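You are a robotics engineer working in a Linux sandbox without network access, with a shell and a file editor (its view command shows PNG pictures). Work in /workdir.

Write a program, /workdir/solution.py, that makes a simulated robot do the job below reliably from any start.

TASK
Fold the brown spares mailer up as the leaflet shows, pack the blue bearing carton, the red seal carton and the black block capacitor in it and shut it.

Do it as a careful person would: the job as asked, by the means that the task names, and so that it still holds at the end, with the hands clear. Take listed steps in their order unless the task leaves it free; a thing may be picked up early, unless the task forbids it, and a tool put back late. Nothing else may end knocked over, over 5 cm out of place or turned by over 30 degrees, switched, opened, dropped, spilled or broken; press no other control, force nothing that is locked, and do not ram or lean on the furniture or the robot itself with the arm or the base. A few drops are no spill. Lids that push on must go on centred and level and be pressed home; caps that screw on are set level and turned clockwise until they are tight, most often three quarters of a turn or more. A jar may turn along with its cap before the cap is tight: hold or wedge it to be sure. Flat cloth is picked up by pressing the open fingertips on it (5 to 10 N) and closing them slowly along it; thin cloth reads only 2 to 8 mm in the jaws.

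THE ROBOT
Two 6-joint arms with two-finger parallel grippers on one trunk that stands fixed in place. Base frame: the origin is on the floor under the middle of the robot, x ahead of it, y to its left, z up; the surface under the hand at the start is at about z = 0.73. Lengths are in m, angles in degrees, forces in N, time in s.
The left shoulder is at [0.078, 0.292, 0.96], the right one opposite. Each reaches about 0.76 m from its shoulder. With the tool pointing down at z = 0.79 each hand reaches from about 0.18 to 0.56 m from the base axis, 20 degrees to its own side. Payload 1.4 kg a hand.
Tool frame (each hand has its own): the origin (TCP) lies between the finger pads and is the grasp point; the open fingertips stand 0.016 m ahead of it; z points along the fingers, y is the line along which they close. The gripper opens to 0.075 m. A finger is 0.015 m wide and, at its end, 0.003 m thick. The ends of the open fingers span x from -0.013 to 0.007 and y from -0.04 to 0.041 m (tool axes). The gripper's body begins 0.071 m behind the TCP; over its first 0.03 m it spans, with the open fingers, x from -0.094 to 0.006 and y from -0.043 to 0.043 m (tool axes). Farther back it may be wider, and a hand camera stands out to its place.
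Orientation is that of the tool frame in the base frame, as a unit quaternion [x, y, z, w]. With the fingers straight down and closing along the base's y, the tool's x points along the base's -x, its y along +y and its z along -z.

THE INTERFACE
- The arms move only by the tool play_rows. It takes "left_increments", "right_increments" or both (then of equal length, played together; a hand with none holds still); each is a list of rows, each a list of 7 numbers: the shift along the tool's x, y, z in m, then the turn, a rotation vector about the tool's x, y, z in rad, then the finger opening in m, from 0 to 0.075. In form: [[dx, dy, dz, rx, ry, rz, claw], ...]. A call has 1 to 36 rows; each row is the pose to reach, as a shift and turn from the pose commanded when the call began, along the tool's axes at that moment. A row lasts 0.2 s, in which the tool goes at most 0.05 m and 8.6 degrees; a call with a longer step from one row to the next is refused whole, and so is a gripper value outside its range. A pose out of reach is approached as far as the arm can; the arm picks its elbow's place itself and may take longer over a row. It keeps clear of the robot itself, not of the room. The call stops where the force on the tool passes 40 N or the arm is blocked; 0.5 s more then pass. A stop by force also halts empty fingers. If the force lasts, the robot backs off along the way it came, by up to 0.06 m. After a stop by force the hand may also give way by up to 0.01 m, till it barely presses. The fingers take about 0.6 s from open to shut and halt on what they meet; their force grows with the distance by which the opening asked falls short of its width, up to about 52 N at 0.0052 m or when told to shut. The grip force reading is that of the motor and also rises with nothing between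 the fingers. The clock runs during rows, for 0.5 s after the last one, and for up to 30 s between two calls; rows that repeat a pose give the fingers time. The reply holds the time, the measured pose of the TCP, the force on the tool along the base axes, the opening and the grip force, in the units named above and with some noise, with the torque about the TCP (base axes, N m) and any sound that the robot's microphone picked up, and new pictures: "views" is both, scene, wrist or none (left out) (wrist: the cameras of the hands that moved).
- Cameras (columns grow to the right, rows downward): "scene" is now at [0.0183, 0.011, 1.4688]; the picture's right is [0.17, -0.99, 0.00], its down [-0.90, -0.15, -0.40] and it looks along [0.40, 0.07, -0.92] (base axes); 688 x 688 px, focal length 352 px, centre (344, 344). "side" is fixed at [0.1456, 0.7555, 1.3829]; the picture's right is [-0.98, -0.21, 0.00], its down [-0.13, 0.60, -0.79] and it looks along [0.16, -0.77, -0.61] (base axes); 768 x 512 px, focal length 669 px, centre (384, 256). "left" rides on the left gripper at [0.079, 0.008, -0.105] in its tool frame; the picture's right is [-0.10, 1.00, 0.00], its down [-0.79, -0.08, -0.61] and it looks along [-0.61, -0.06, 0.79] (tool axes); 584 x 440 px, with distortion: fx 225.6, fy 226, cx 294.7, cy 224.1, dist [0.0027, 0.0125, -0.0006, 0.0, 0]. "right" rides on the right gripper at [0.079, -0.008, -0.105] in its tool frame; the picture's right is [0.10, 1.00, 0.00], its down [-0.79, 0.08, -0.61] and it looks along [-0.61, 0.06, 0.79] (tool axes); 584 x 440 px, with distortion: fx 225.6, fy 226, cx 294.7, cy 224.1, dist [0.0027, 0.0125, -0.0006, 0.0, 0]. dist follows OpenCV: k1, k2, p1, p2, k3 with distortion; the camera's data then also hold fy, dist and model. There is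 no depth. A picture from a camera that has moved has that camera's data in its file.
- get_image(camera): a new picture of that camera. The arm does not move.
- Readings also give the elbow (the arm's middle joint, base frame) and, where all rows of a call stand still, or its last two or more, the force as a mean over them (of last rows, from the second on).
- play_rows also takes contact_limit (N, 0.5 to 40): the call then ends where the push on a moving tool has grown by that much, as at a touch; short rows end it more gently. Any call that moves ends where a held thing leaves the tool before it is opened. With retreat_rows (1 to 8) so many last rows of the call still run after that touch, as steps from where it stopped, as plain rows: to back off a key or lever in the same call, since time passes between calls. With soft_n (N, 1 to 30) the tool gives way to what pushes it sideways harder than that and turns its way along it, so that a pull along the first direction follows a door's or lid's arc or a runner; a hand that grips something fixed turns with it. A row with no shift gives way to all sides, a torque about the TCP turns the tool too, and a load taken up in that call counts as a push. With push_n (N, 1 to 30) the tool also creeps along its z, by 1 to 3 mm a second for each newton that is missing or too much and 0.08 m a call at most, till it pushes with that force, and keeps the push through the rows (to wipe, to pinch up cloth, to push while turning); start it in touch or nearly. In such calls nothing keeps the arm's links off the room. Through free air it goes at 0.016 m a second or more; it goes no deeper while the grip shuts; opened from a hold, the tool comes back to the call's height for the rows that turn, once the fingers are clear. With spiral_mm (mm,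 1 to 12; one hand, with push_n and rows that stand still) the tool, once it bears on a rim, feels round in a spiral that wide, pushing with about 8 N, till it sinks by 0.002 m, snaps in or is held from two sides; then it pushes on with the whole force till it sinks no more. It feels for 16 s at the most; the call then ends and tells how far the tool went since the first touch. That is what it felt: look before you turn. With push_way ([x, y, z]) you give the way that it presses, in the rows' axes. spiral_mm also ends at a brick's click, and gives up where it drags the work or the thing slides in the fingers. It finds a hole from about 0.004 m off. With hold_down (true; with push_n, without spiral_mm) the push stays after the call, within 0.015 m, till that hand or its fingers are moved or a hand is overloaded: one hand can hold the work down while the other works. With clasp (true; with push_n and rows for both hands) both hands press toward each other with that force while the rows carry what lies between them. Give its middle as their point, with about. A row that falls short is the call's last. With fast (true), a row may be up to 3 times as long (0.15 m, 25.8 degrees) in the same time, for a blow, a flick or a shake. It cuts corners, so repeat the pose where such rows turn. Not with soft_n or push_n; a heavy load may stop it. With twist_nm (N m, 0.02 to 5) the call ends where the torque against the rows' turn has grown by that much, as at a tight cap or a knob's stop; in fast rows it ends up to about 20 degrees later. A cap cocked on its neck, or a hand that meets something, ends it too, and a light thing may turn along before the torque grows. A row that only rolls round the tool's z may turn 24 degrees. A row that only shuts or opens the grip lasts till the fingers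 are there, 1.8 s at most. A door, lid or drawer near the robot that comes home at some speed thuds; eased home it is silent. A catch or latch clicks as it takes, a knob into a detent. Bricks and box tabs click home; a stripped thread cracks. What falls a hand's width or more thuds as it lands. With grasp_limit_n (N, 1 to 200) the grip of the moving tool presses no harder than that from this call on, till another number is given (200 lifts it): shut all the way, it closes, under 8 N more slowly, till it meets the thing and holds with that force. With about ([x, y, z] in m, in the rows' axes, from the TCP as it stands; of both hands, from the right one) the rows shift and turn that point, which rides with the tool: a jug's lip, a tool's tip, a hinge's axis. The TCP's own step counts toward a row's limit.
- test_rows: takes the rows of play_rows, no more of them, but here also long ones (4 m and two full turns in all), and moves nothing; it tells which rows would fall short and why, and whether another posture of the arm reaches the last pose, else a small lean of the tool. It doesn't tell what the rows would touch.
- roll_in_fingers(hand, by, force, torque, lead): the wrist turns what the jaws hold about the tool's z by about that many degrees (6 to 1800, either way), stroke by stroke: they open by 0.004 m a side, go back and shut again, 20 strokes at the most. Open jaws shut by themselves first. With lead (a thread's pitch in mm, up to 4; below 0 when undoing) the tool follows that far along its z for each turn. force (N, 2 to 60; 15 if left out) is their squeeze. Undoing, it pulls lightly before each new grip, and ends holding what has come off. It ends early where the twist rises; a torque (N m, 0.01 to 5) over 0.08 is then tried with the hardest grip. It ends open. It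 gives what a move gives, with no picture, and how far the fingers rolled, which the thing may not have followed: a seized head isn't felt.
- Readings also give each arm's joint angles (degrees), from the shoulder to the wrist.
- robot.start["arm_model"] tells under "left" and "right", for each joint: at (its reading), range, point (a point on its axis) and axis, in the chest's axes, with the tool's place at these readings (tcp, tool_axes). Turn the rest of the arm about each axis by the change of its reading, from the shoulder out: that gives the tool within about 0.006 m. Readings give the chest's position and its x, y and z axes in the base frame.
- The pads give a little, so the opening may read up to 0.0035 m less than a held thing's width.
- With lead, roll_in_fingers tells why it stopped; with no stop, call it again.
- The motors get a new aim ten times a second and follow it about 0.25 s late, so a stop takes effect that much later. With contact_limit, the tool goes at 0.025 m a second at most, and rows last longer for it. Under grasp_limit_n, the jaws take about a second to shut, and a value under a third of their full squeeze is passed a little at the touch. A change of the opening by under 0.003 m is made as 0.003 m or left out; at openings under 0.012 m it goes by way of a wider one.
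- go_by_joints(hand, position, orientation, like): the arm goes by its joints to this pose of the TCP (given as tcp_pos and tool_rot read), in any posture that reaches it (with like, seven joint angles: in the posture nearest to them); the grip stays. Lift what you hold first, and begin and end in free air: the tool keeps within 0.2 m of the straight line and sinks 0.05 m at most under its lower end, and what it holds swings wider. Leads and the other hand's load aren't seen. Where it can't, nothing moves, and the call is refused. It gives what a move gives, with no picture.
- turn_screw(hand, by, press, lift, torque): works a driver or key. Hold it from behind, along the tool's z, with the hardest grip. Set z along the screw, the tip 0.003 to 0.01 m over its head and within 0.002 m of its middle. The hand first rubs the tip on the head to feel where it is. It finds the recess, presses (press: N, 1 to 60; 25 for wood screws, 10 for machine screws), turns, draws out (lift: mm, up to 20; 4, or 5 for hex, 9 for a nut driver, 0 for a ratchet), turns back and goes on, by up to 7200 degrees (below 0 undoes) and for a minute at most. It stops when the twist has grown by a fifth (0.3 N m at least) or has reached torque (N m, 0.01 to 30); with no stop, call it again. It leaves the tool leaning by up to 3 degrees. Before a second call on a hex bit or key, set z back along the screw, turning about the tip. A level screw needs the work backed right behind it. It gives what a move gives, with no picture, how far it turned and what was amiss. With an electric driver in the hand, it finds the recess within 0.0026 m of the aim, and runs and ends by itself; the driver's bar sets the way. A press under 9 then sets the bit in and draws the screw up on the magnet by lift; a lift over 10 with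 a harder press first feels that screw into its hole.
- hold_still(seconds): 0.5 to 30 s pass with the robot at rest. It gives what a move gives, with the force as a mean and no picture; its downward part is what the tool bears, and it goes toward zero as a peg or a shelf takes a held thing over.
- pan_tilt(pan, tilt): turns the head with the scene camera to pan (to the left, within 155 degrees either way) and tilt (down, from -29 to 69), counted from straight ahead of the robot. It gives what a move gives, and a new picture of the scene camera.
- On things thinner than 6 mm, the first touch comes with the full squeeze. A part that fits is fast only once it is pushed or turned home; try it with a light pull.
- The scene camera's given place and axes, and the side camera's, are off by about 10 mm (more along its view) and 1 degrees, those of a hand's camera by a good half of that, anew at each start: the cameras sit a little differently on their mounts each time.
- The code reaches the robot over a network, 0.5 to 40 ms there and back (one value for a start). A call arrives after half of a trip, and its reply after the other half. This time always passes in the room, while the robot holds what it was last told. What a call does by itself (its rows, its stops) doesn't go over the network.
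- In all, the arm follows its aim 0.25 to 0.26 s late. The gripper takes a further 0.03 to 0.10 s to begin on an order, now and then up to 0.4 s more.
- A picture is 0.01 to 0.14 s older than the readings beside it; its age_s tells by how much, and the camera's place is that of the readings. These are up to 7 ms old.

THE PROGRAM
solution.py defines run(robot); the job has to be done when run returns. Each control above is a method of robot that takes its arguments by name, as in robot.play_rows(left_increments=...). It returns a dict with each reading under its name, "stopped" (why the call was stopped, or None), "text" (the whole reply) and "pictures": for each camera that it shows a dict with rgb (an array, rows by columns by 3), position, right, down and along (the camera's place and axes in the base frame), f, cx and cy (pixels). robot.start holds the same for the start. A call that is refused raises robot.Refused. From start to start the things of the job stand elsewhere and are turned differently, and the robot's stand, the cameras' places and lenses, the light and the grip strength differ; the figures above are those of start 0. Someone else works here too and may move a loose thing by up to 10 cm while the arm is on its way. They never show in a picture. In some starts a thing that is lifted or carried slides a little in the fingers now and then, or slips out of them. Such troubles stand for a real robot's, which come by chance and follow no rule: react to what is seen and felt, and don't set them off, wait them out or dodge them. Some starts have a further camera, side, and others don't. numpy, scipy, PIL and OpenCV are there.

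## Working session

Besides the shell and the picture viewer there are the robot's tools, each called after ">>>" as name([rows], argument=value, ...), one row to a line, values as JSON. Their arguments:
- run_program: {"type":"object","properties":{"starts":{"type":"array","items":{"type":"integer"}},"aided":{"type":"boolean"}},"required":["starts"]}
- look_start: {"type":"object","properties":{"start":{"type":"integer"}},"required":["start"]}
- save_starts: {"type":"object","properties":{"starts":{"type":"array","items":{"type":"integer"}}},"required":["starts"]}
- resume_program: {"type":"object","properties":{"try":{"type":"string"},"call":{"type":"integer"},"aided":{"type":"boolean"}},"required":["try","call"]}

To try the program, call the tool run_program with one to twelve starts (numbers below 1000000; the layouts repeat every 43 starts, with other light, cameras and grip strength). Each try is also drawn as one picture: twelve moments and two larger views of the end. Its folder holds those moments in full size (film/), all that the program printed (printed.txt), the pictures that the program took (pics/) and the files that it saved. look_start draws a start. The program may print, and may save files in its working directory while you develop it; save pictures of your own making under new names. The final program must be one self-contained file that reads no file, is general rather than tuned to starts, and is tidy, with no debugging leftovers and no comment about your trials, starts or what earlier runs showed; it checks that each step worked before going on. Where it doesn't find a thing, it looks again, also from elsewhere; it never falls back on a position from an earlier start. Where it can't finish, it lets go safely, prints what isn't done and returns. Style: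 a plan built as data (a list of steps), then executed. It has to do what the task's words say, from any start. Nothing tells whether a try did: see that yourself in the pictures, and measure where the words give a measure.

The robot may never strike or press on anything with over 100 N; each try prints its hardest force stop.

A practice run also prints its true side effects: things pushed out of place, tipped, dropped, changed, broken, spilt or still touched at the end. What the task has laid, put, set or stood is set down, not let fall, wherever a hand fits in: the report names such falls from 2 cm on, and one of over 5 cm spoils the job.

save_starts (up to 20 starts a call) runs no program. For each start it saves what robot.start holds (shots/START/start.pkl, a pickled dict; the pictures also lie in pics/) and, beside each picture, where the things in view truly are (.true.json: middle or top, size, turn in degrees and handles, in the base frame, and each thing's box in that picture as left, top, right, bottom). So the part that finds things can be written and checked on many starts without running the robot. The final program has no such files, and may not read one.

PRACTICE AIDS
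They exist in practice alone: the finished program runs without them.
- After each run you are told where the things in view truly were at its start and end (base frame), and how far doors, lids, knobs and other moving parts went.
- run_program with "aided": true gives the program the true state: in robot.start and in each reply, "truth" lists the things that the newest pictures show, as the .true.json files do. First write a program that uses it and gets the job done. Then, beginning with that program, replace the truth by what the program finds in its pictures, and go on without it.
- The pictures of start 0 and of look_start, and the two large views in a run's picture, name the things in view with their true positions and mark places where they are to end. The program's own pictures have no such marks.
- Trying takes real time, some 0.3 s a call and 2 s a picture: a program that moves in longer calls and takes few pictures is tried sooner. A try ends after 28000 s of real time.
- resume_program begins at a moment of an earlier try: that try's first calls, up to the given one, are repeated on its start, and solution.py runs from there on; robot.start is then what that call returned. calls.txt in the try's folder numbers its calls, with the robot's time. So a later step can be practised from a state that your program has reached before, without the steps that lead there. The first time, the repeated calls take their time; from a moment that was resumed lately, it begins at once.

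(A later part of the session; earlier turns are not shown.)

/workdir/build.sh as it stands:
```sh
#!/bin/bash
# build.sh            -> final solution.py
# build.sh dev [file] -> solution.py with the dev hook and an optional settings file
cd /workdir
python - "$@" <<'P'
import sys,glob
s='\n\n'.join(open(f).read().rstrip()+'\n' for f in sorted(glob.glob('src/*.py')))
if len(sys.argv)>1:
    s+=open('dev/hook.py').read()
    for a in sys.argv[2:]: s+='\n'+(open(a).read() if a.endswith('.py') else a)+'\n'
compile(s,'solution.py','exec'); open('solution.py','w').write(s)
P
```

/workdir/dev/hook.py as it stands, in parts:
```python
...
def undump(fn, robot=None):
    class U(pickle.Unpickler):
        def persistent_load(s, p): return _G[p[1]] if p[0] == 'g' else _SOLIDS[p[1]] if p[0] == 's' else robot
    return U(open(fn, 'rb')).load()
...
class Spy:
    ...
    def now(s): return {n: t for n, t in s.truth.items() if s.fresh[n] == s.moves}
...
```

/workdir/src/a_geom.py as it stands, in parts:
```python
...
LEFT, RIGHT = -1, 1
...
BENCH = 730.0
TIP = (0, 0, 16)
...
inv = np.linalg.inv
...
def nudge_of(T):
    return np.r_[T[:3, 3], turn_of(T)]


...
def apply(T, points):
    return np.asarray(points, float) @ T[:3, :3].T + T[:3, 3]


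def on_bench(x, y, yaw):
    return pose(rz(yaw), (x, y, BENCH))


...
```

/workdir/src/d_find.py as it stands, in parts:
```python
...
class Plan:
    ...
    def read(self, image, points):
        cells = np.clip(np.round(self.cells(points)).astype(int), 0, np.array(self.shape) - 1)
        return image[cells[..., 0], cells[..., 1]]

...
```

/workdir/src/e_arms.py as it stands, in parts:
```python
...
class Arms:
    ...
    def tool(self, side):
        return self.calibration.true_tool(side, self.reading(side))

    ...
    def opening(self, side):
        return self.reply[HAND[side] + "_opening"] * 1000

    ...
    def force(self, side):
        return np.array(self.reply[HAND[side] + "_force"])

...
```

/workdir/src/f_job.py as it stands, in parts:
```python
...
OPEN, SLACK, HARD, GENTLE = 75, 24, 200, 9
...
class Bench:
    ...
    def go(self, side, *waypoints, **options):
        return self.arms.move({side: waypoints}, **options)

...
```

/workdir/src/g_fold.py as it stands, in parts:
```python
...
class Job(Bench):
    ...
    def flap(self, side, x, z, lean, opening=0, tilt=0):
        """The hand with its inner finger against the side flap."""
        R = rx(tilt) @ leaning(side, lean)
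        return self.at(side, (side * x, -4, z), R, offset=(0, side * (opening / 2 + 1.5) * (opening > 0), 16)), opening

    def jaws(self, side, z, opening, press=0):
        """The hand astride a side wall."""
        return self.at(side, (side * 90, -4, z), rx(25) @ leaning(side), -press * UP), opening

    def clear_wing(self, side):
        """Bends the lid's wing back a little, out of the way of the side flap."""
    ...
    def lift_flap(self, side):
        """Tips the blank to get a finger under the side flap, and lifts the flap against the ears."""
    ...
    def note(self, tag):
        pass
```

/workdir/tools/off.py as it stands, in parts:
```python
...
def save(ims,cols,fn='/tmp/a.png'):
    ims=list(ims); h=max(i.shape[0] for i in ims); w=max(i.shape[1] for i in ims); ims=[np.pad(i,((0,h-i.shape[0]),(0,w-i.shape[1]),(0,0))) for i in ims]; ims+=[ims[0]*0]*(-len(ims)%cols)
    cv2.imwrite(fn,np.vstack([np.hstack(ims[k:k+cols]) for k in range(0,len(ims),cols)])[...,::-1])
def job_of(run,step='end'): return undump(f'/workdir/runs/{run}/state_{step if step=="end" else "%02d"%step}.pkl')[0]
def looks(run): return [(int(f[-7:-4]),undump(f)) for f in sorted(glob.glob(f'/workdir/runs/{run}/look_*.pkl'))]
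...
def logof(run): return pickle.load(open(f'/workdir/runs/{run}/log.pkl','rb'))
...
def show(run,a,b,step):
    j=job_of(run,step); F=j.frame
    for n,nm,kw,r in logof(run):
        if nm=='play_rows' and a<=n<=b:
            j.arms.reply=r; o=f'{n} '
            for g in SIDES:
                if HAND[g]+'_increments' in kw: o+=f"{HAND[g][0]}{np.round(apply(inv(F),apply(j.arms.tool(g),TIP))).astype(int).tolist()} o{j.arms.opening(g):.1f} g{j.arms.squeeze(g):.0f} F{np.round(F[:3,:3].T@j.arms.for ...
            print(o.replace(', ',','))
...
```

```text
truly, at the start (base frame, m): brown spares mailer middle [0.466, 0.011, 0.731], turned -135.0 degrees; blue bearing carton middle [0.289, 0.19, 0.738], turned 66.0 degrees; brown spares mailer inside top [0.469, 0.008, 0.733], turned -135.0 degrees; red seal carton middle [0.437, 0.299, 0.74], turned -156.0 degrees; black block capacitor middle [0.399, -0.21, 0.739], turned 119.0 degrees; brown spares mailer right inner wall middle [0.33, -0.127, 0.731], turned to -0.0 degrees (shut 90.0, open 0.0); brown spares mailer right wall top middle [0.353, -0.103, 0.731], turned to -0.0 degrees (shut 90.0, open 0.0); brown spares mailer right outer wall middle [0.378, -0.078, 0.731], turned to -0.0 degrees (shut 90.0, open 0.0); brown spares mailer right front ear middle [0.329, -0.012, 0.731], turned to -0.0 degrees (shut 90.0, open 0.0); brown spares mailer right back ear middle [0.445, -0.127, 0.731], turned to 0.0 degrees (shut 90.0, open 0.0); brown spares mailer front wall middle [0.407, 0.069, 0.731], turned to 0.0 degrees (shut 90.0, open 0.0); brown spares mailer left front ear middle [0.487, 0.148, 0.731], turned to -0.0 degrees (shut 90.0, open 0.0); brown spares mailer right lid wing middle [0.509, -0.18, 0.731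], turned to 0.0 degrees (shut 90.0, open 0.0); brown spares mailer back wall middle [0.525, -0.048, 0.731], turned to -0.0 degrees (shut 90.0, open 0.0); brown spares mailer left outer wall middle [0.554, 0.099, 0.731], turned to -0.0 degrees (shut 90.0, open 0.0); brown spares mailer left wall top middle [0.578, 0.124, 0.731], turned to -0.0 degrees (shut 90.0, open 0.0)
truly, at the end (base frame, m): brown spares mailer middle [0.387, -0.011, 0.731], turned -90.0 degrees; blue bearing carton middle [0.384, 0.034, 0.741], turned -2.0 degrees; black block capacitor middle [0.39, -0.063, 0.742], turned -179.0 degrees; brown spares mailer right wall top middle [0.387, -0.102, 0.795], turned to 80.9 degrees (shut 90.0, open 0.0); brown spares mailer right front ear middle [0.358, -0.102, 0.762], turned to 89.5 degrees (shut 90.0, open 0.0); brown spares mailer left wall top middle [0.387, 0.079, 0.795], turned to 79.6 degrees (shut 90.0, open 0.0); brown spares mailer right outer wall middle [0.387, -0.105, 0.763], turned to 89.6 degrees (shut 90.0, open 0.0); brown spares mailer right inner wall middle [0.387, -0.098, 0.765], turned to 98.4 degrees (shut 90.0, open 0.0); brown spares mailer left front ear middle [0.357, 0.079, 0.762], turned to 89.5 degrees (shut 90.0, open 0.0); brown spares mailer right lid wing middle [0.389, -0.088, 0.77], turned to 103.2 degrees (shut 90.0, open 0.0); brown spares mailer left outer wall middle [0.387, 0.082, 0.763], turned to 89.6 degrees (shut 90.0, open 0.0); brown spares mailer left inner wall middle [0.387, 0.075, 0.765], turned to 99.6 degrees (shut 90.0, open 0.0); brown spares mailer right back ear middle [0.415, -0.101, 0.761], turned to 89.5 degrees (shut 90.0, open 0.0); brown spares mailer left lid wing middle [0.388,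 0.067, 0.769], turned to 98.7 degrees (shut 90.0, open 0.0); brown spares mailer left back ear middle [0.415, 0.079, 0.761], turned to 89.5 degrees (shut 90.0, open 0.0); brown spares mailer lid middle [0.387, -0.011, 0.792], turned to 91.4 degrees (shut 90.0, open 0.0)
truly, parts that move: brown spares mailer right inner wall turns from 90 (shut) to 0 (open) degrees: -0 at the start, -0 to 111.4 on the way, 98.4 at the end; brown spares mailer right wall top turns from 90 (shut) to 0 (open) degrees: -0 at the start, -0.1 to 98.9 on the way, 80.9 at the end; brown spares mailer right outer wall turns from 90 (shut) to 0 (open) degrees: -0 at the start, -0 to 90.3 on the way, 89.6 at the end; brown spares mailer right front ear turns from 90 (shut) to 0 (open) degrees: -0 at the start, -0 to 172 on the way, 89.5 at the end; brown spares mailer right back ear turns from 90 (shut) to 0 (open) degrees: 0 at the start, 0 to 170.2 on the way, 89.5 at the end; brown spares mailer front wall turns from 90 (shut) to 0 (open) degrees: 0 at the start, -28.1 to 90.2 on the way, 89.2 at the end; brown spares mailer left front ear turns from 90 (shut) to 0 (open) degrees: -0 at the start, -0 to 172 on the way, 89.5 at the end; brown spares mailer right lid wing turns from 90 (shut) to 0 (open) degrees: 0 at the start, -0.8 to 172 on the way, 103.2 at the end
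   [153] STOP row 1 (right hand): the held thing left the tool; the command
15 [221] join the left ears: 382,-2,-91/392,-4,-90 back90/88
   [253] STOP row 1 (right hand): the held thing left the tool; the command
   [267] heard click
   [291] STOP row 4 (left hand): the held thing left the tool; the commande
   [303] STOP row 4 (left hand): the held thing left the tool; the commande
   [316] heard click
   [438] STOP row 13 (left hand): the held thing left the tool; the command
28 [436] shut the lid: 382,-9,-90/387,-11,-90 lid87/91 tL90/80 tR73/81 iR80/98
UNDONE []

start 114: the program ran to its end; ended at 617 s after 448 calls; force stops 0; side effects: none; picture: runs/109_start114/film.png
truly, at the start (base frame, m): brown spares mailer middle [0.41, 0.118, 0.731], turned -97.0 degrees; blue bearing carton middle [0.576, 0.326, 0.738], turned -89.0 degrees; brown spares mailer inside top [0.414, 0.118, 0.733], turned -97.0 degrees; red seal carton middle [0.343, 0.375, 0.74], turned -26.0 degrees; black block capacitor middle [0.433, -0.174, 0.739], turned 50.0 degrees; brown spares mailer left front ear middle [0.344, 0.24, 0.731], turned to -0.0 degrees (shut 90.0, open 0.0); brown spares mailer right front ear middle [0.315, 0.017, 0.731], turned to -0.0 degrees (shut 90.0, open 0.0); brown spares mailer left wall top middle [0.431, 0.277, 0.731], turned to -0.0 degrees (shut 90.0, open 0.0); brown spares mailer left inner wall middle [0.436, 0.31, 0.731], turned to -0.0 degrees (shut 90.0, open 0.0); brown spares mailer left outer wall middle [0.427, 0.242, 0.731], turned to -0.0 degrees (shut 90.0, open 0.0); brown spares mailer right wall top middle [0.39, -0.04, 0.731], turned to -0.0 degrees (shut 90.0, open 0.0); brown spares mailer right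 inner wall middle [0.385, -0.074, 0.731], turned to -0.0 degrees (shut 90.0, open 0.0); brown spares mailer right outer wall middle [0.394, -0.006, 0.731], turned to -0.0 degrees (shut 90.0, open 0.0); brown spares mailer front wall middle [0.328, 0.129, 0.731], turned to 0.0 degrees (shut 90.0, open 0.0); brown spares mailer left back ear middle [0.506, 0.219, 0.731], turned to 0.0 degrees (shut 90.0, open 0.0); brown spares mailer right back ear middle [0.477, -0.004, 0.731], turned to 0.0 degrees (shut 90.0, open 0.0)
truly, at the end (base frame, m): brown spares mailer middle [0.37, -0.007, 0.731], turned -87.0 degrees; blue bearing carton middle [0.364, 0.036, 0.741], turned -88.0 degrees; red seal carton middle [0.368, -0.009, 0.743], turned -4.0 degrees; black block capacitor middle [0.37, -0.057, 0.742], turned 3.0 degrees; brown spares mailer right wall top middle [0.374, -0.097, 0.795], turned to 81.1 degrees (shut 90.0, open 0.0); brown spares mailer left wall top middle [0.366, 0.083, 0.795], turned to 79.9 degrees (shut 90.0, open 0.0); brown spares mailer right front ear middle [0.345, -0.098, 0.762], turned to 89.5 degrees (shut 90.0, open 0.0); brown spares mailer left front ear middle [0.337, 0.082, 0.762], turned to 89.5 degrees (shut 90.0, open 0.0); brown spares mailer right outer wall middle [0.374, -0.1, 0.763], turned to 89.6 degrees (shut 90.0, open 0.0); brown spares mailer left outer wall middle [0.366, 0.087, 0.763], turned to 89.6 degrees (shut 90.0, open 0.0); brown spares mailer right inner wall middle [0.374, -0.093, 0.765], turned to 98.1 degrees (shut 90.0, open 0.0); brown spares mailer left inner wall middle [0.366, 0.08, 0.765], turned to 99.4 degrees (shut 90.0, open 0.0); brown spares mailer right lid wing middle [0.375, -0.083, 0.77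], turned to 103.2 degrees (shut 90.0, open 0.0); brown spares mailer left lid wing middle [0.368, 0.072, 0.769], turned to 98.5 degrees (shut 90.0, open 0.0); brown spares mailer left back ear middle [0.394, 0.084, 0.761], turned to 89.5 degrees (shut 90.0, open 0.0); brown spares mailer lid middle [0.37, -0.007, 0.792], turned to 91.3 degrees (shut 90.0, open 0.0)
truly, parts that move: brown spares mailer left front ear turns from 90 (shut) to 0 (open) degrees: -0 at the start, -0 to 172 on the way, 89.5 at the end; brown spares mailer right front ear turns from 90 (shut) to 0 (open) degrees: -0 at the start, -0 to 172 on the way, 89.5 at the end; brown spares mailer left wall top turns from 90 (shut) to 0 (open) degrees: -0 at the start, -0 to 98.4 on the way, 79.9 at the end; brown spares mailer left inner wall turns from 90 (shut) to 0 (open) degrees: -0 at the start, -0 to 111.2 on the way, 99.4 at the end; brown spares mailer left outer wall turns from 90 (shut) to 0 (open) degrees: -0 at the start, -5 to 90 on the way, 89.6 at the end; brown spares mailer right wall top turns from 90 (shut) to 0 (open) degrees: -0 at the start, -0.1 to 98.8 on the way, 81.1 at the end; brown spares mailer right inner wall turns from 90 (shut) to 0 (open) degrees: -0 at the start, -0 to 111.2 on the way, 98.1 at the end; brown spares mailer right outer wall turns from 90 (shut) to 0 (open) degrees: -0 at the start, -0.1 to 90.3 on the way, 89.6 at the end
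7 [77-111] FAIL 371,9,-92/368,6,-93 front1/11 :: raise the front wall: the front wall's edge slipped from the fingers
15 [233] join the left ears: 382,-4,-89/381,-5,-90 back89/89
   [266] STOP row 2 (right hand): the held thing left the tool; the command
   [278] heard click
   [304] STOP row 2 (left hand): the held thing left the tool; the commande
   [318] heard click
28 [437] shut the lid: 375,-3,-87/370,-7,-87 lid91/91 tR74/81 iR81/98
UNDONE []

start 116: the program ran to its end; ended at 693 s after 505 calls; force stops 1, the hardest at 40 N; side effects: none; picture: runs/109_start116/film.png
truly, at the start (base frame, m): brown spares mailer middle [0.448, 0.095, 0.731], turned -42.0 degrees; blue bearing carton middle [0.588, 0.451, 0.738], turned -142.0 degrees; brown spares mailer inside top [0.451, 0.098, 0.733], turned -42.0 degrees; red seal carton middle [0.319, 0.472, 0.74], turned 104.0 degrees; black block capacitor middle [0.579, -0.158, 0.739], turned 131.0 degrees; brown spares mailer left inner wall middle [0.305, 0.225, 0.731], turned to -0.0 degrees (shut 90.0, open 0.0); brown spares mailer left wall top middle [0.33, 0.202, 0.731], turned to -0.0 degrees (shut 90.0, open 0.0); brown spares mailer front wall middle [0.392, 0.034, 0.731], turned to 0.0 degrees (shut 90.0, open 0.0); brown spares mailer left front ear middle [0.31, 0.11, 0.731], turned to -0.0 degrees (shut 90.0, open 0.0); brown spares mailer left outer wall middle [0.355, 0.179, 0.731], turned to -0.0 degrees (shut 90.0, open 0.0); brown spares mailer left back ear middle [0.42, 0.231, 0.731], turned to 0.0 degrees (shut 90.0, open 0.0); brown spares mailer right front ear middle [0.476, -0.041, 0.731], turned to -0.0 degrees (shut 90.0, open 0.0); brown spares mailer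 left lid wing middle [0.481, 0.287, 0.731], turned to 0.0 degrees (shut 90.0, open 0.0); brown spares mailer back wall middle [0.504, 0.156, 0.731], turned to -0.0 degrees (shut 90.0, open 0.0); brown spares mailer right outer wall middle [0.54, 0.011, 0.731], turned to -0.0 degrees (shut 90.0, open 0.0); brown spares mailer right wall top middle [0.566, -0.013, 0.731], turned to -0.0 degrees (shut 90.0, open 0.0)
truly, at the end (base frame, m): brown spares mailer middle [0.355, -0.001, 0.731], turned -78.0 degrees; blue bearing carton middle [0.344, 0.04, 0.741], turned -167.0 degrees; brown spares mailer inside top [0.359, 0.0, 0.733], turned -78.0 degrees; red seal carton middle [0.351, -0.009, 0.743], turned 13.0 degrees; black block capacitor middle [0.363, -0.053, 0.742], turned -166.0 degrees; brown spares mailer left wall top middle [0.337, 0.087, 0.795], turned to 80.8 degrees (shut 90.0, open 0.0); brown spares mailer left lid wing middle [0.336, 0.075, 0.807], turned to 99.1 degrees (shut 90.0, open 0.0); brown spares mailer right lid wing middle [0.368, -0.077, 0.807], turned to 102.7 degrees (shut 90.0, open 0.0); brown spares mailer right wall top middle [0.374, -0.089, 0.795], turned to 80.5 degrees (shut 90.0, open 0.0); brown spares mailer left outer wall middle [0.336, 0.09, 0.763], turned to 89.6 degrees (shut 90.0, open 0.0); brown spares mailer right front ear middle [0.346, -0.095, 0.761], turned to 89.5 degrees (shut 90.0, open 0.0); brown spares mailer left front ear middle [0.309, 0.081, 0.761], turned to 89.5 degrees (shut 90.0, open 0.0); brown spares mailer left inner wall middle [0.337, 0.083, 0.765], turned to 98.5 degrees (shut 90.0, open 0.0); brown spares mailer left back ear middle [0.364, 0.093, 0.761], turned to 89.5 degrees (shut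 90.0, open 0.0); brown spares mailer right outer wall middle [0.374, -0.093, 0.763], turned to 89.6 degrees (shut 90.0, open 0.0); brown spares mailer right inner wall middle [0.373, -0.086, 0.765], turned to 98.7 degrees (shut 90.0, open 0.0)
truly, parts that move: brown spares mailer left inner wall turns from 90 (shut) to 0 (open) degrees: -0 at the start, -0 to 111.2 on the way, 98.5 at the end; brown spares mailer left wall top turns from 90 (shut) to 0 (open) degrees: -0 at the start, -0.1 to 98.8 on the way, 80.8 at the end; brown spares mailer front wall turns from 90 (shut) to 0 (open) degrees: 0 at the start, -24.9 to 91.2 on the way, 91.2 at the end; brown spares mailer left front ear turns from 90 (shut) to 0 (open) degrees: -0 at the start, -0 to 172 on the way, 89.5 at the end; brown spares mailer left outer wall turns from 90 (shut) to 0 (open) degrees: -0 at the start, -3.7 to 90 on the way, 89.6 at the end; brown spares mailer left back ear turns from 90 (shut) to 0 (open) degrees: 0 at the start, -0.1 to 168.8 on the way, 89.5 at the end; brown spares mailer right front ear turns from 90 (shut) to 0 (open) degrees: -0 at the start, -0 to 171.9 on the way, 89.5 at the end; brown spares mailer left lid wing turns from 90 (shut) to 0 (open) degrees: 0 at the start, -1.2 to 172 on the way, 99.1 at the end
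   [141] STOP row 1 (right hand): the force on the tool passed its limit at
   [142] STOP ght hand): the held thing left the tool; the commanded pose i
15 [210] join the left ears: 379,5,-90/390,6,-90 back90/88
   [253] heard click
   [277] STOP row 3 (left hand): the held thing left the tool; the commande
   [293] heard click
23 [373-392] FAIL 387,-1,-90/393,-6,-90 tuck25/81 :: fold the tuck flap: the tuck flap does not stay in
28 [442-453] FAIL 372,-4,-90/379,-4,-89 lid44 oL96/90 iL93/98 iR91/99 :: shut the lid: the lid does not stay shut
28 [457-468] FAIL 361,-2,-86/368,-2,-86 lid45 oL98/90 iL93/98 iR91/99 :: shut the lid: the lid does not stay shut
28 [472-483] FAIL 353,-1,-81/361,-1,-81 lid46 oL98/90 iL93/98 iR91/99 :: shut the lid: the lid does not stay shut
28 [487-498] FAIL 347,-1,-78/355,-1,-78 lid52 iL93/98 iR91/99 :: shut the lid: the lid does not stay shut
UNDONE ['shut the lid']

start 117: the program ran to its end; ended at 616 s after 454 calls; force stops 0; side effects: none; picture: runs/109_start117/film.png
truly, at the start (base frame, m): brown spares mailer middle [0.39, 0.012, 0.731], turned 73.0 degrees; blue bearing carton middle [0.295, 0.384, 0.738], turned 135.0 degrees; brown spares mailer inside top [0.386, 0.014, 0.733], turned 73.0 degrees; red seal carton middle [0.305, 0.294, 0.74], turned -173.0 degrees; black block capacitor middle [0.391, -0.312, 0.739], turned 51.0 degrees; brown spares mailer left back ear middle [0.279, -0.071, 0.731], turned to 0.0 degrees (shut 90.0, open 0.0); brown spares mailer left outer wall middle [0.353, -0.107, 0.731], turned to -0.0 degrees (shut 90.0, open 0.0); brown spares mailer left wall top middle [0.343, -0.14, 0.731], turned to -0.0 degrees (shut 90.0, open 0.0); brown spares mailer left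 inner wall middle [0.333, -0.173, 0.731], turned to -0.0 degrees (shut 90.0, open 0.0); brown spares mailer back wall middle [0.31, 0.037, 0.731], turned to -0.0 degrees (shut 90.0, open 0.0); brown spares mailer left lid wing middle [0.202, -0.04, 0.731], turned to 0.0 degrees (shut 90.0, open 0.0); brown spares mailer left front ear middle [0.435, -0.119, 0.731], turned to -0.0 degrees (shut 90.0, open 0.0); brown spares mailer right lid wing middle [0.264, 0.161, 0.731], turned to 0.0 degrees (shut 90.0, open 0.0); brown spares mailer right back ear middle [0.345, 0.144, 0.731], turned to 0.0 degrees (shut 90.0, open 0.0); brown spares mailer lid middle [0.233, 0.061, 0.731], turned to -0.0 degrees (shut 90.0, open 0.0); brown spares mailer front wall middle [0.469, -0.012, 0.731], turned to 0.0 degrees (shut 90.0, open 0.0)
truly, at the end (base frame, m): brown spares mailer middle [0.365, -0.002, 0.731], turned -87.0 degrees; blue bearing carton middle [0.357, 0.04, 0.741], turned -175.0 degrees; brown spares mailer inside top [0.369, -0.002, 0.733], turned -87.0 degrees; red seal carton middle [0.363, -0.006, 0.743], turned -89.0 degrees; black block capacitor middle [0.369, -0.053, 0.742], turned -178.0 degrees; brown spares mailer right wall top middle [0.37, -0.093, 0.795], turned to 80.4 degrees (shut 90.0, open 0.0); brown spares mailer left wall top middle [0.36, 0.088, 0.795], turned to 80.2 degrees (shut 90.0, open 0.0); brown spares mailer left front ear middle [0.331, 0.086, 0.762], turned to 89.5 degrees (shut 90.0, open 0.0); brown spares mailer right outer wall middle [0.371, -0.096, 0.763], turned to 89.6 degrees (shut 90.0, open 0.0); brown spares mailer left outer wall middle [0.36, 0.091, 0.763], turned to 89.6 degrees (shut 90.0, open 0.0); brown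 spares mailer right inner wall middle [0.37, -0.089, 0.765], turned to 98.8 degrees (shut 90.0, open 0.0); brown spares mailer left inner wall middle [0.36, 0.084, 0.765], turned to 99.1 degrees (shut 90.0, open 0.0); brown spares mailer right lid wing middle [0.371, -0.079, 0.77], turned to 103.2 degrees (shut 90.0, open 0.0); brown spares mailer left lid wing middle [0.362, 0.076, 0.769], turned to 99.1 degrees (shut 90.0, open 0.0); brown spares mailer left back ear middle [0.388, 0.089, 0.761], turned to 89.5 degrees (shut 90.0, open 0.0); brown spares mailer right back ear middle [0.399, -0.091, 0.761], turned to 89.5 degrees (shut 90.0, open 0.0)
truly, parts that move: brown spares mailer left back ear turns from 90 (shut) to 0 (open) degrees: 0 at the start, -0.4 to 168.2 on the way, 89.5 at the end; brown spares mailer left outer wall turns from 90 (shut) to 0 (open) degrees: -0 at the start, -5.2 to 90.1 on the way, 89.6 at the end; brown spares mailer left wall top turns from 90 (shut) to 0 (open) degrees: -0 at the start, -0 to 98.9 on the way, 80.2 at the end; brown spares mailer left inner wall turns from 90 (shut) to 0 (open) degrees: -0 at the start, -0 to 111.2 on the way, 99.1 at the end; brown spares mailer back wall turns from 90 (shut) to 0 (open) degrees: -0 at the start, -0 to 139.2 on the way, 91.2 at the end; brown spares mailer left lid wing turns from 90 (shut) to 0 (open) degrees: 0 at the start, -1.1 to 172 on the way, 99.1 at the end; brown spares mailer left front ear turns from 90 (shut) to 0 (open) degrees: -0 at the start, -0 to 172 on the way, 89.5 at the end; brown spares mailer right lid wing turns from 90 (shut) to 0 (open) degrees: 0 at the start, 0 to 172 on the way, 103.2 at the end
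   [54] STOP row 12 (right hand): the held thing left the tool; the comman
5 [47-59] FAIL 399,14,73/390,12,73 :: move the black block capacitor aside: the black block capacitor slipped out
   [183] STOP row 1 (right hand): the held thing left the tool; the command
15 [253] join the left ears: 377,-3,-89/373,-5,-88 back85/85 wL4/-1
   [290] heard click
   [314] STOP row 3 (left hand): the held thing left the tool; the commande
   [328] heard click
   [442] STOP row 13 (left hand): the held thing left the tool; the command
28 [440] shut the lid: 372,-0,-87/365,-2,-87 lid83 tL89/80 tR75/80 iR78/99
UNDONE []

start 118: the program ran to its end; ended at 577 s after 415 calls; force stops 0; side effects: none; picture: runs/109_start118/film.png
truly, at the start (base frame, m): brown spares mailer middle [0.42, -0.128, 0.731], turned -105.0 degrees; blue bearing carton middle [0.496, 0.119, 0.738], turned -148.0 degrees; brown spares mailer inside top [0.424, -0.129, 0.733], turned -105.0 degrees; red seal carton middle [0.462, 0.213, 0.74], turned 20.0 degrees; black block capacitor middle [0.563, -0.391, 0.739], turned -97.0 degrees; brown spares mailer right front ear middle [0.313, -0.216, 0.731], turned to -0.0 degrees (shut 90.0, open 0.0); brown spares mailer front wall middle [0.34, -0.107, 0.731], turned to 0.0 degrees (shut 90.0, open 0.0); brown spares mailer right outer wall middle [0.388, -0.249, 0.731], turned to -0.0 degrees (shut 90.0, open 0.0); brown spares mailer right wall top middle [0.379, -0.283, 0.731], turned to -0.0 degrees (shut 90.0, open 0.0); brown spares mailer right inner wall middle [0.371, -0.316, 0.731], turned to -0.0 degrees (shut 90.0, open 0.0); brown spares mailer right back ear middle [0.47, -0.258, 0.731], turned to 0.0 degrees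 (shut 90.0, open 0.0); brown spares mailer back wall middle [0.501, -0.15, 0.731], turned to -0.0 degrees (shut 90.0, open 0.0); brown spares mailer left front ear middle [0.37, 0.001, 0.731], turned to -0.0 degrees (shut 90.0, open 0.0); large former block middle [0.37, 0.39, 0.736], turned -8.0 degrees; brown spares mailer left outer wall middle [0.452, -0.008, 0.731], turned to -0.0 degrees (shut 90.0, open 0.0); small former block middle [0.38, 0.49, 0.736], turned 8.0 degrees
truly, at the end (base frame, m): brown spares mailer middle [0.381, -0.009, 0.731], turned -88.0 degrees; blue bearing carton middle [0.377, 0.033, 0.741], turned -179.0 degrees; brown spares mailer inside top [0.385, -0.009, 0.733], turned -88.0 degrees; red seal carton middle [0.382, -0.012, 0.743], turned -2.0 degrees; black block capacitor middle [0.385, -0.061, 0.742], turned -177.0 degrees; brown spares mailer left wall top middle [0.378, 0.081, 0.795], turned to 80.2 degrees (shut 90.0, open 0.0); brown spares mailer right wall top middle [0.384, -0.099, 0.795], turned to 80.9 degrees (shut 90.0, open 0.0); large former block middle [0.37, 0.39, 0.736], turned -8.0 degrees; brown spares mailer right front ear middle [0.355, -0.1, 0.762], turned to 89.5 degrees (shut 90.0, open 0.0); brown spares mailer left front ear middle [0.349, 0.08, 0.762], turned to 89.5 degrees (shut 90.0, open 0.0); brown spares mailer right outer wall middle [0.384, -0.102, 0.763], turned to 89.6 degrees (shut 90.0, open 0.0); brown spares mailer left outer wall middle [0.378, 0.084, 0.763], turned to 89.6 degrees (shut 90.0, open 0.0); brown spares mailer right inner wall middle [0.384, -0.095, 0.765], turned to 98.3 degrees (shut 90.0, open 0.0); brown spares mailer left inner wall middle [0.378, 0.077, 0.765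], turned to 99.0 degrees (shut 90.0, open 0.0); brown spares mailer left lid wing middle [0.38, 0.069, 0.77], turned to 98.8 degrees (shut 90.0, open 0.0); brown spares mailer right lid wing middle [0.385, -0.086, 0.77], turned to 103.2 degrees (shut 90.0, open 0.0)
truly, parts that move: brown spares mailer right front ear turns from 90 (shut) to 0 (open) degrees: -0 at the start, -0 to 172 on the way, 89.5 at the end; brown spares mailer front wall turns from 90 (shut) to 0 (open) degrees: 0 at the start, -28.8 to 89.5 on the way, 89.2 at the end; brown spares mailer right outer wall turns from 90 (shut) to 0 (open) degrees: -0 at the start, -0 to 90.3 on the way, 89.6 at the end; brown spares mailer right wall top turns from 90 (shut) to 0 (open) degrees: -0 at the start, -0.1 to 98.9 on the way, 80.9 at the end; brown spares mailer right inner wall turns from 90 (shut) to 0 (open) degrees: -0 at the start, -0 to 111 on the way, 98.3 at the end; brown spares mailer right back ear turns from 90 (shut) to 0 (open) degrees: 0 at the start, 0 to 170.3 on the way, 89.4 at the end; brown spares mailer back wall turns from 90 (shut) to 0 (open) degrees: -0 at the start, -0 to 139.3 on the way, 91.2 at the end; brown spares mailer left front ear turns from 90 (shut) to 0 (open) degrees: -0 at the start, -0 to 172 on the way, 89.5 at the end
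   [137] STOP row 1 (right hand): the held thing left the tool; the command
   [138] STOP ght hand): the held thing left the tool; the commanded pose i
   [209] REACH left  row 1 (row 1: the arm can't take that pose from this posture; short by 0.0 m and 3.0 degrees)
15 [205] join the left ears: 379,-7,-91/388,-10,-91 back91/88
   [249] heard click
   [273] STOP row 3 (left hand): the held thing left the tool; the commande
   [285] heard click
28 [404] shut the lid: 375,-4,-87/381,-9,-88 lid91 iR84/98
UNDONE []

start 119: the program ran to its end; ended at 560 s after 419 calls; force stops 5, the hardest at 50 N; side effects: none; picture: runs/109_start119/film.png
truly, at the start (base frame, m): brown spares mailer middle [0.29, -0.101, 0.731], turned -85.0 degrees; blue bearing carton middle [0.423, 0.133, 0.738], turned -51.0 degrees; brown spares mailer inside top [0.294, -0.101, 0.733], turned -85.0 degrees; red seal carton middle [0.294, 0.2, 0.74], turned 115.0 degrees; black block capacitor middle [0.275, -0.404, 0.739], turned 148.0 degrees; brown spares mailer right outer wall middle [0.301, -0.226, 0.731], turned to -0.0 degrees (shut 90.0, open 0.0); brown spares mailer right wall top middle [0.304, -0.261, 0.731], turned to -0.0 degrees (shut 90.0, open 0.0); brown spares mailer left wall top middle [0.276, 0.058, 0.731], turned to -0.0 degrees (shut 90.0, open 0.0); brown spares mailer left inner wall middle [0.273, 0.092, 0.731], turned to -0.0 degrees (shut 90.0, open 0.0); brown spares mailer right back ear middle [0.381, -0.206, 0.731], turned to 0.0 degrees (shut 90.0, open 0.0); brown spares mailer left outer wall middle [0.279, 0.023, 0.731], turned to -0.0 degrees (shut 90.0, open 0.0); brown spares mailer right inner wall middle [0.307,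 -0.294, 0.731], turned to -0.0 degrees (shut 90.0, open 0.0); brown spares mailer left back ear middle [0.361, 0.018, 0.731], turned to 0.0 degrees (shut 90.0, open 0.0); brown spares mailer right front ear middle [0.219, -0.221, 0.731], turned to -0.0 degrees (shut 90.0, open 0.0); brown spares mailer back wall middle [0.373, -0.094, 0.731], turned to -0.0 degrees (shut 90.0, open 0.0); brown spares mailer right lid wing middle [0.463, -0.192, 0.731], turned to 0.0 degrees (shut 90.0, open 0.0)
truly, at the end (base frame, m): brown spares mailer middle [0.398, 0.053, 0.731], turned -71.0 degrees; blue bearing carton middle [0.479, 0.239, 0.738], turned -98.0 degrees; brown spares mailer inside top [0.401, 0.054, 0.733], turned -71.0 degrees; red seal carton middle [0.473, 0.342, 0.74], turned 95.0 degrees; black block capacitor middle [0.331, -0.419, 0.739], turned 110.0 degrees; brown spares mailer left inner wall middle [0.336, 0.236, 0.733], turned to 1.2 degrees (shut 90.0, open 0.0); brown spares mailer left wall top middle [0.346, 0.204, 0.732], turned to 1.1 degrees (shut 90.0, open 0.0); brown spares mailer left front ear middle [0.315, 0.121, 0.769], turned to 87.4 degrees (shut 90.0, open 0.0); brown spares mailer left lid wing middle [0.452, 0.182, 0.836], turned to -1.2 degrees (shut 90.0, open 0.0); large former block middle [0.27, 0.44, 0.736], turned -8.0 degrees; brown spares mailer left outer wall middle [0.358, 0.171, 0.732], turned to 0.3 degrees (shut 90.0, open 0.0); brown spares mailer left back ear middle [0.408, 0.153, 0.768], turned to 86.8 degrees (shut 90.0, open 0.0); brown spares mailer right inner wall middle [0.437, -0.063, 0.814], turned to 1.5 degrees (shut 90.0, open 0.0); brown spares mailer right front ear middle [0.374, -0.051, 0.769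], turned to 87.0 degrees (shut 90.0, open 0.0); brown spares mailer right wall top middle [0.441, -0.074, 0.782], turned to 60.5 degrees (shut 90.0, open 0.0); steel clamp collar middle [0.395, 0.455, 0.735], turned -90.0 degrees
truly, parts that move: brown spares mailer right outer wall turns from 90 (shut) to 0 (open) degrees: -0 at the start, -0 to 90.4 on the way, 48.3 at the end; brown spares mailer right wall top turns from 90 (shut) to 0 (open) degrees: -0 at the start, -0 to 103.6 on the way, 60.5 at the end; brown spares mailer left wall top turns from 90 (shut) to 0 (open) degrees: -0 at the start, -0.4 to 2.1 on the way, 1.1 at the end; brown spares mailer left inner wall turns from 90 (shut) to 0 (open) degrees: -0 at the start, -0.3 to 1.8 on the way, 1.2 at the end; brown spares mailer right back ear turns from 90 (shut) to 0 (open) degrees: 0 at the start, 0 to 170.5 on the way, 86.2 at the end; brown spares mailer left outer wall turns from 90 (shut) to 0 (open) degrees: -0 at the start, -4.9 to 4.5 on the way, 0.3 at the end; brown spares mailer right inner wall turns from 90 (shut) to 0 (open) degrees: -0 at the start, -0 to 9.1 on the way, 1.5 at the end; brown spares mailer left back ear turns from 90 (shut) to 0 (open) degrees: 0 at the start, -1.3 to 172 on the way, 86.8 at the end
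4 [46-57] FAIL 290,-118,-88/290,-101,-85 :: move the red seal carton aside: the hand missed the red seal carton
   [153] STOP row 4 (left hand): the force on the tool passed its limit at 
7 [123-158] FAIL 358,-4,-89/354,16,-86 front2/13 :: raise the front wall: the front wall's edge slipped from the fingers
7 [164-201] FAIL 358,-5,-90/353,16,-87 front16/98 :: raise the front wall: the front wall's edge slipped from the fingers
   [223] STOP row 1 (right hand): the held thing left the tool; the command
15 [293] join the left ears: 380,-5,-89/377,19,-85 back92/91 feR81/87 oR9/0
   [332] STOP row 6 (right hand): the force on the tool passed its limit at
16 [325-337] FAIL 380,-5,-89/385,34,-79 back92 feR81/90 beR83/90 wR-7/-1 oR9/90 tR1/68 :: roll the right side wall: stopped in row 6 (right hand): the force on the tool passed its limit at 43 N (the readings are from after the stop); the commanded pose is now the measured one
   [356] STOP row 7 (right hand): the force on the tool passed its limit at
16 [340-361] FAIL 388,2,-85/393,40,-75 lid-1 wR-19/-20 oR47/59 tR26/100 iR29/9 :: roll the right side wall: stopped in row 7 (right hand): the force on the tool passed its limit at 48 N (the readings are from after the stop); the commanded pose is now the measured one
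   [380] STOP row 7 (right hand): the force on the tool passed its limit at
16 [364-385] FAIL 391,7,-82/397,46,-72 lid-1 wR-17/-19 oR50/56 tR29/101 iR28/9 :: roll the right side wall: stopped in row 7 (right hand): the force on the tool passed its limit at 50 N (the readings are from after the stop); the commanded pose is now the measured one
   [404] STOP row 7 (right hand): the force on the tool passed its limit at
16 [388-409] FAIL 397,11,-80/400,51,-70 lid-0 beL91/96 wR-17/-19 tR35/104 iR24/8 :: roll the right side wall: stopped in row 7 (right hand): the force on the tool passed its limit at 49 N (the readings are from after the stop); the commanded pose is now the measured one
UNDONE ['roll the right side wall']
```

```bash
cd /workdir; python - <<'P'
exec(open('/workdir/tools/off.py').read())
for s in (99,108,110,112,119,109,111,113,114,116,117,118):
    run=f'109_start{s}'
    a=undump(f'runs/{run}/state_15.pkl')[1]; b=undump(f'runs/{run}/state_16.pkl')[1]
    j=job_of(run,15); F=j.frame; L={n:(nm,kw,r) for n,nm,kw,r in logof(run)}
    out=[]
    for n,d in looks(run):
        if a<n<=b and d['caller']=='_spylocate' or a<n<=b and d['caller']=='locate':
            t=d['truth']; j.arms.reply=[L[k][2] for k in range(n,a,-1) if L[k][0]=='play_rows'][0]
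            g=lambda k: t.get('m '+k,{}).get('now',np.nan)
            out.append(f"z{apply(j.arms.tool(LEFT),TIP)[2]-BENCH:.1f} F{j.arms.force(LEFT)[2]:.0f} b{g('back wall'):.1f} f{g('front wall'):.1f} t{t['m'].get('tilt',0)}")
    print(s,' | '.join(out))
P
```

```text
99 z9.6 F1 b92.3 f87.4 t0 | z9.5 F0 b92.3 f87.4 t0 | z9.5 F-1 b92.2 f87.3 t0
108 z9.7 F-0 b90.3 f88.4 t0
110 z9.9 F0 b90.1 f87.6 t0 | z10.0 F-2 b89.9 f87.6 t0 | z10.5 F0 b89.9 f87.7 t0
112 z10.9 F-1 b88.6 f88.2 t0 | z200.5 F-0 b68.2 f88.2 t0 | z11.4 F-0 b87.1 f88.2 t0 | z199.2 F-0 b68.2 f88.2 t0 | z10.0 F-1 b90.2 f88.1 t0
119 z9.4 F-0 b91.3 f87.8 t0 | z9.4 F-0 b91.2 f87.7 t0 | z9.5 F-1 b91.2 f87.7 t0
109 z11.0 F-1 b88.8 f88.5 t0
111 z9.9 F-0 b89.5 f88.3 t0 | z10.2 F-1 b89.4 f88.2 t0 | z10.6 F1 b89.4 f88.2 t0
113 z10.2 F-0 b88.2 f88.1 t0
114 z10.7 F1 b88.6 f88.4 t0
116 z10.6 F-1 b87.8 f88.6 t0
117 z11.3 F-1 b85.2 f88.4 t0
118 z11.1 F-0 b88.5 f88.3 t0
```

```bash
cd /workdir; python - <<'P'
exec(open('/workdir/tools/off.py').read())
show('109_start110',266,281,16); show('109_start108',200,214,16); show('109_start109',226,236,16)
P
ls runs/109_start110/pics | sed -n 55,80p | tr '\n' ' '; ls runs/109_start110/film
```

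```text
266 l[-92,6,10] o2.9 g14 F[1,3,0] 
267 l[-92,6,10] o2.3 g56 F[2,2,0] 
271 r[56,-50,33] o2.2 g56 F[1,-1,3] 
272 r[58,-51,33] o40.2 g0 F[0,0,1] 
273 r[264,-115,200] o40.2 g0 F[0,-1,0] 
274 l[-97,4,22] o2.2 g56 F[1,0,0] r[261,-3,14] o0.0 g44 F[0,0,0] 
275 r[198,-5,13] o0.0 g44 F[0,1,-1] 
276 l[-96,1,9] o2.2 g56 F[-2,-3,7] r[193,-4,22] o0.0 g43 F[1,1,-1] 
277 r[165,-2,72] o19.8 g0 F[1,1,-1] 
278 r[145,0,81] o50.4 g0 F[1,1,0] 
279 r[130,1,81] o74.6 g0 F[1,1,2] 
280 r[94,20,66] o54.0 g0 F[2,-1,12] 
200 r[267,-109,200] o40.3 g0 F[0,-1,0] 
201 r[125,32,121] o0.0 g43 F[0,-1,1] 
202 r[115,89,119] o0.0 g42 F[1,-3,0] 
203 r[199,1,146] o0.0 g42 F[0,0,0] 
207 l[-100,6,23] o2.2 g56 F[0,-1,0] r[256,10,14] o0.0 g43 F[0,-1,1] 
208 r[193,8,12] o0.0 g44 F[1,0,0] 
209 l[-97,4,9] o2.2 g56 F[-3,-3,7] r[189,8,21] o0.0 g43 F[2,1,-2] 
210 r[160,11,72] o20.0 g0 F[1,1,-1] 
211 r[140,13,82] o50.4 g0 F[1,0,0] 
212 r[124,14,81] o74.8 g0 F[0,0,-1] 
213 r[81,37,60] o54.3 g0 F[-1,0,0] 
226 r[196,-5,12] o0.0 g39 F[1,0,0] 
227 l[-93,3,9] o2.2 g50 F[-1,-3,8] r[193,-3,22] o0.0 g38 F[0,0,-2] 
228 r[164,-1,70] o20.0 g0 F[1,0,-1] 
229 r[145,0,81] o50.0 g0 F[0,1,1] 
230 r[129,2,81] o74.9 g0 F[1,2,1] 
231 r[84,0,13] o47.9 g0 F[-1,-1,2] 
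232 r[87,0,13] o8.5 g50 F[-2,-1,4] 
233 r[87,0,13] o8.5 g50 F[0,-2,2] 
234 r[86,1,13] o15.5 g0 F[0,-1,1] 
235 r[87,-2,23] o15.5 g1 F[-1,0,0] 
236 r[88,-2,24] o13.1 g0 F[0,1,0] 
040_left.json 040_left.png 041_right.json 041_right.png 044_scene.json 044_scene.png 045_left.json 045_left.png 046_right.json 046_right.png 048_left.json 048_left.png 060_right.json 060_right.png 071_scene.json 071_scene.png 072_left.json 072_left.png 073_right.json 073_right.png 094_scene.json 094_scene.png 095_left.json 095_left.png 096_right.json 096_right.png 00_0s.png
01_31s.png
02_64s.png
03_112s.png
04_153s.png
05_235s.png
06_298s.png
07_360s.png
08_389s.png
09_421s.png
10_447s.png
11_480s.png
```

```bash
cd /workdir; ls runs/109_start110/pics | grep -E "^2[6-9].*png" | tr '\n' ' '; ls runs/109_start108/pics | grep -E "^2[01].*png" | tr '\n' ' '; python - <<'P'
exec(open('/workdir/tools/off.py').read())
ims=[]
for run,a in (('109_start110',280),('109_start108',213)):
    fs=[f for f in sorted(glob.glob(f'runs/{run}/pics/*.png')) if a<int(f.split('/')[-1][:3])<=a+6]
    print(fs)
    for f in fs[:3]:
        im=cv2.imread(f)[...,::-1]
        if 'scene' in f: im=cv2.resize(im[220:440,200:492],None,fx=2,fy=2,interpolation=cv2.INTER_CUBIC)
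        ims.append(((im/255.)**.7*255).astype('uint8'))
save(ims,3)
P
```

```text
261_scene.png 262_left.png 263_right.png 267_scene.png 268_left.png 269_right.png 285_scene.png 286_left.png 287_right.png 291_scene.png 292_left.png 293_right.png 297_scene.png 298_left.png 299_right.png 200_scene.png 201_left.png 202_right.png ['runs/109_start110/pics/285_scene.png', 'runs/109_start110/pics/286_left.png']
[]
```

View /tmp/a.png

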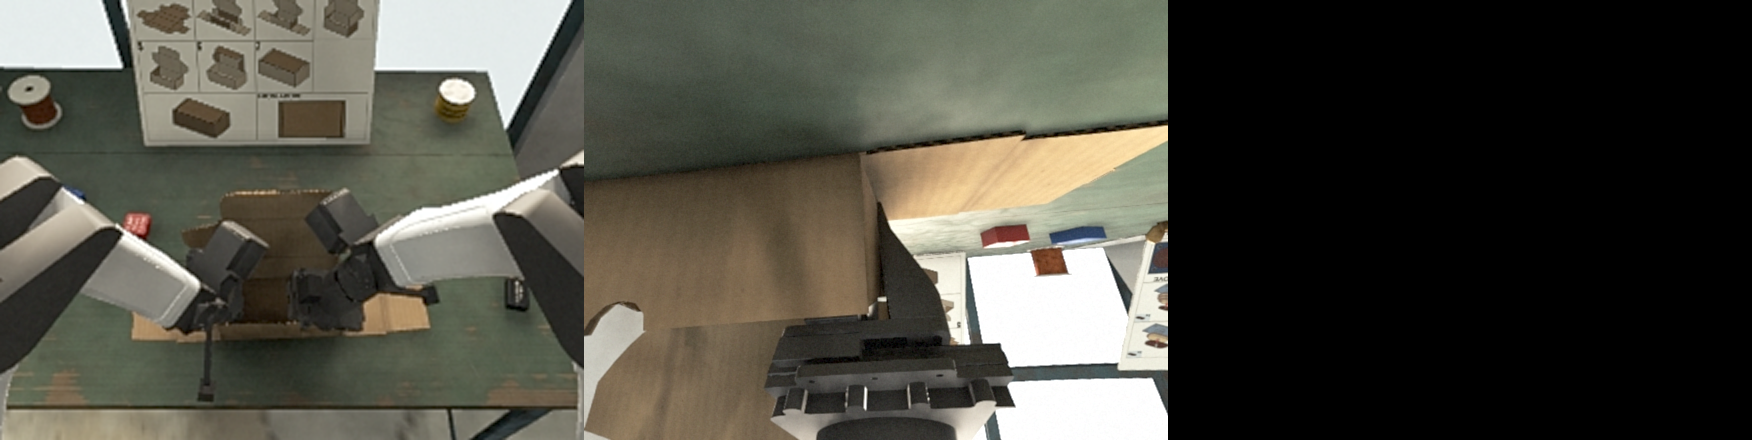

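```bash
cd /workdir; cat > dev/x.py <<'P'
STOP=16
NOTECAMS=('scene','right','left')
def EXTRA(job):
    self=job; side=RIGHT; job.attempt=0
    def tell(tag):
        job.note(tag); T=job.arms.robot.now(); m=T['m']; Ft=job.gauge@on_bench(m['centre'][0]*1e3,m['centre'][1]*1e3,m['yaw']); o=job.arms.opening(side)
        print('        box',np.round(nudge_of(inv(job.frame)@Ft)[[0,1,5]]),'finger',np.round(apply(inv(Ft)@job.arms.tool(side),(0,o/2,16))), [T.get('m '+k,{}).get('now') for k in ('back wall','front wall','lid','right lid wing','right outer wall','right wall top','right inner wall')])
    tell('start'); self.clear_wing(side); tell('cleared'); self.lift_flap(side); tell('lifted')
    for w in (self.flap(side, 80, 86, 16, OPEN, 25),self.flap(side, 68, 74, 10, OPEN, 25), *(self.jaws(side, *row) for row in ((62,68),(52, 60), (41, 54)))):
        self.go(side,w,speed=80,may_stop=True); tell('w')
P
./build.sh dev "NOTES=lambda i: True" dev/x.py; python - <<'P'
exec(open('/workdir/tools/off.py').read())
print(undump('/workdir/runs/109_start110/state_16.pkl')[1])
P
```

```text
273
```

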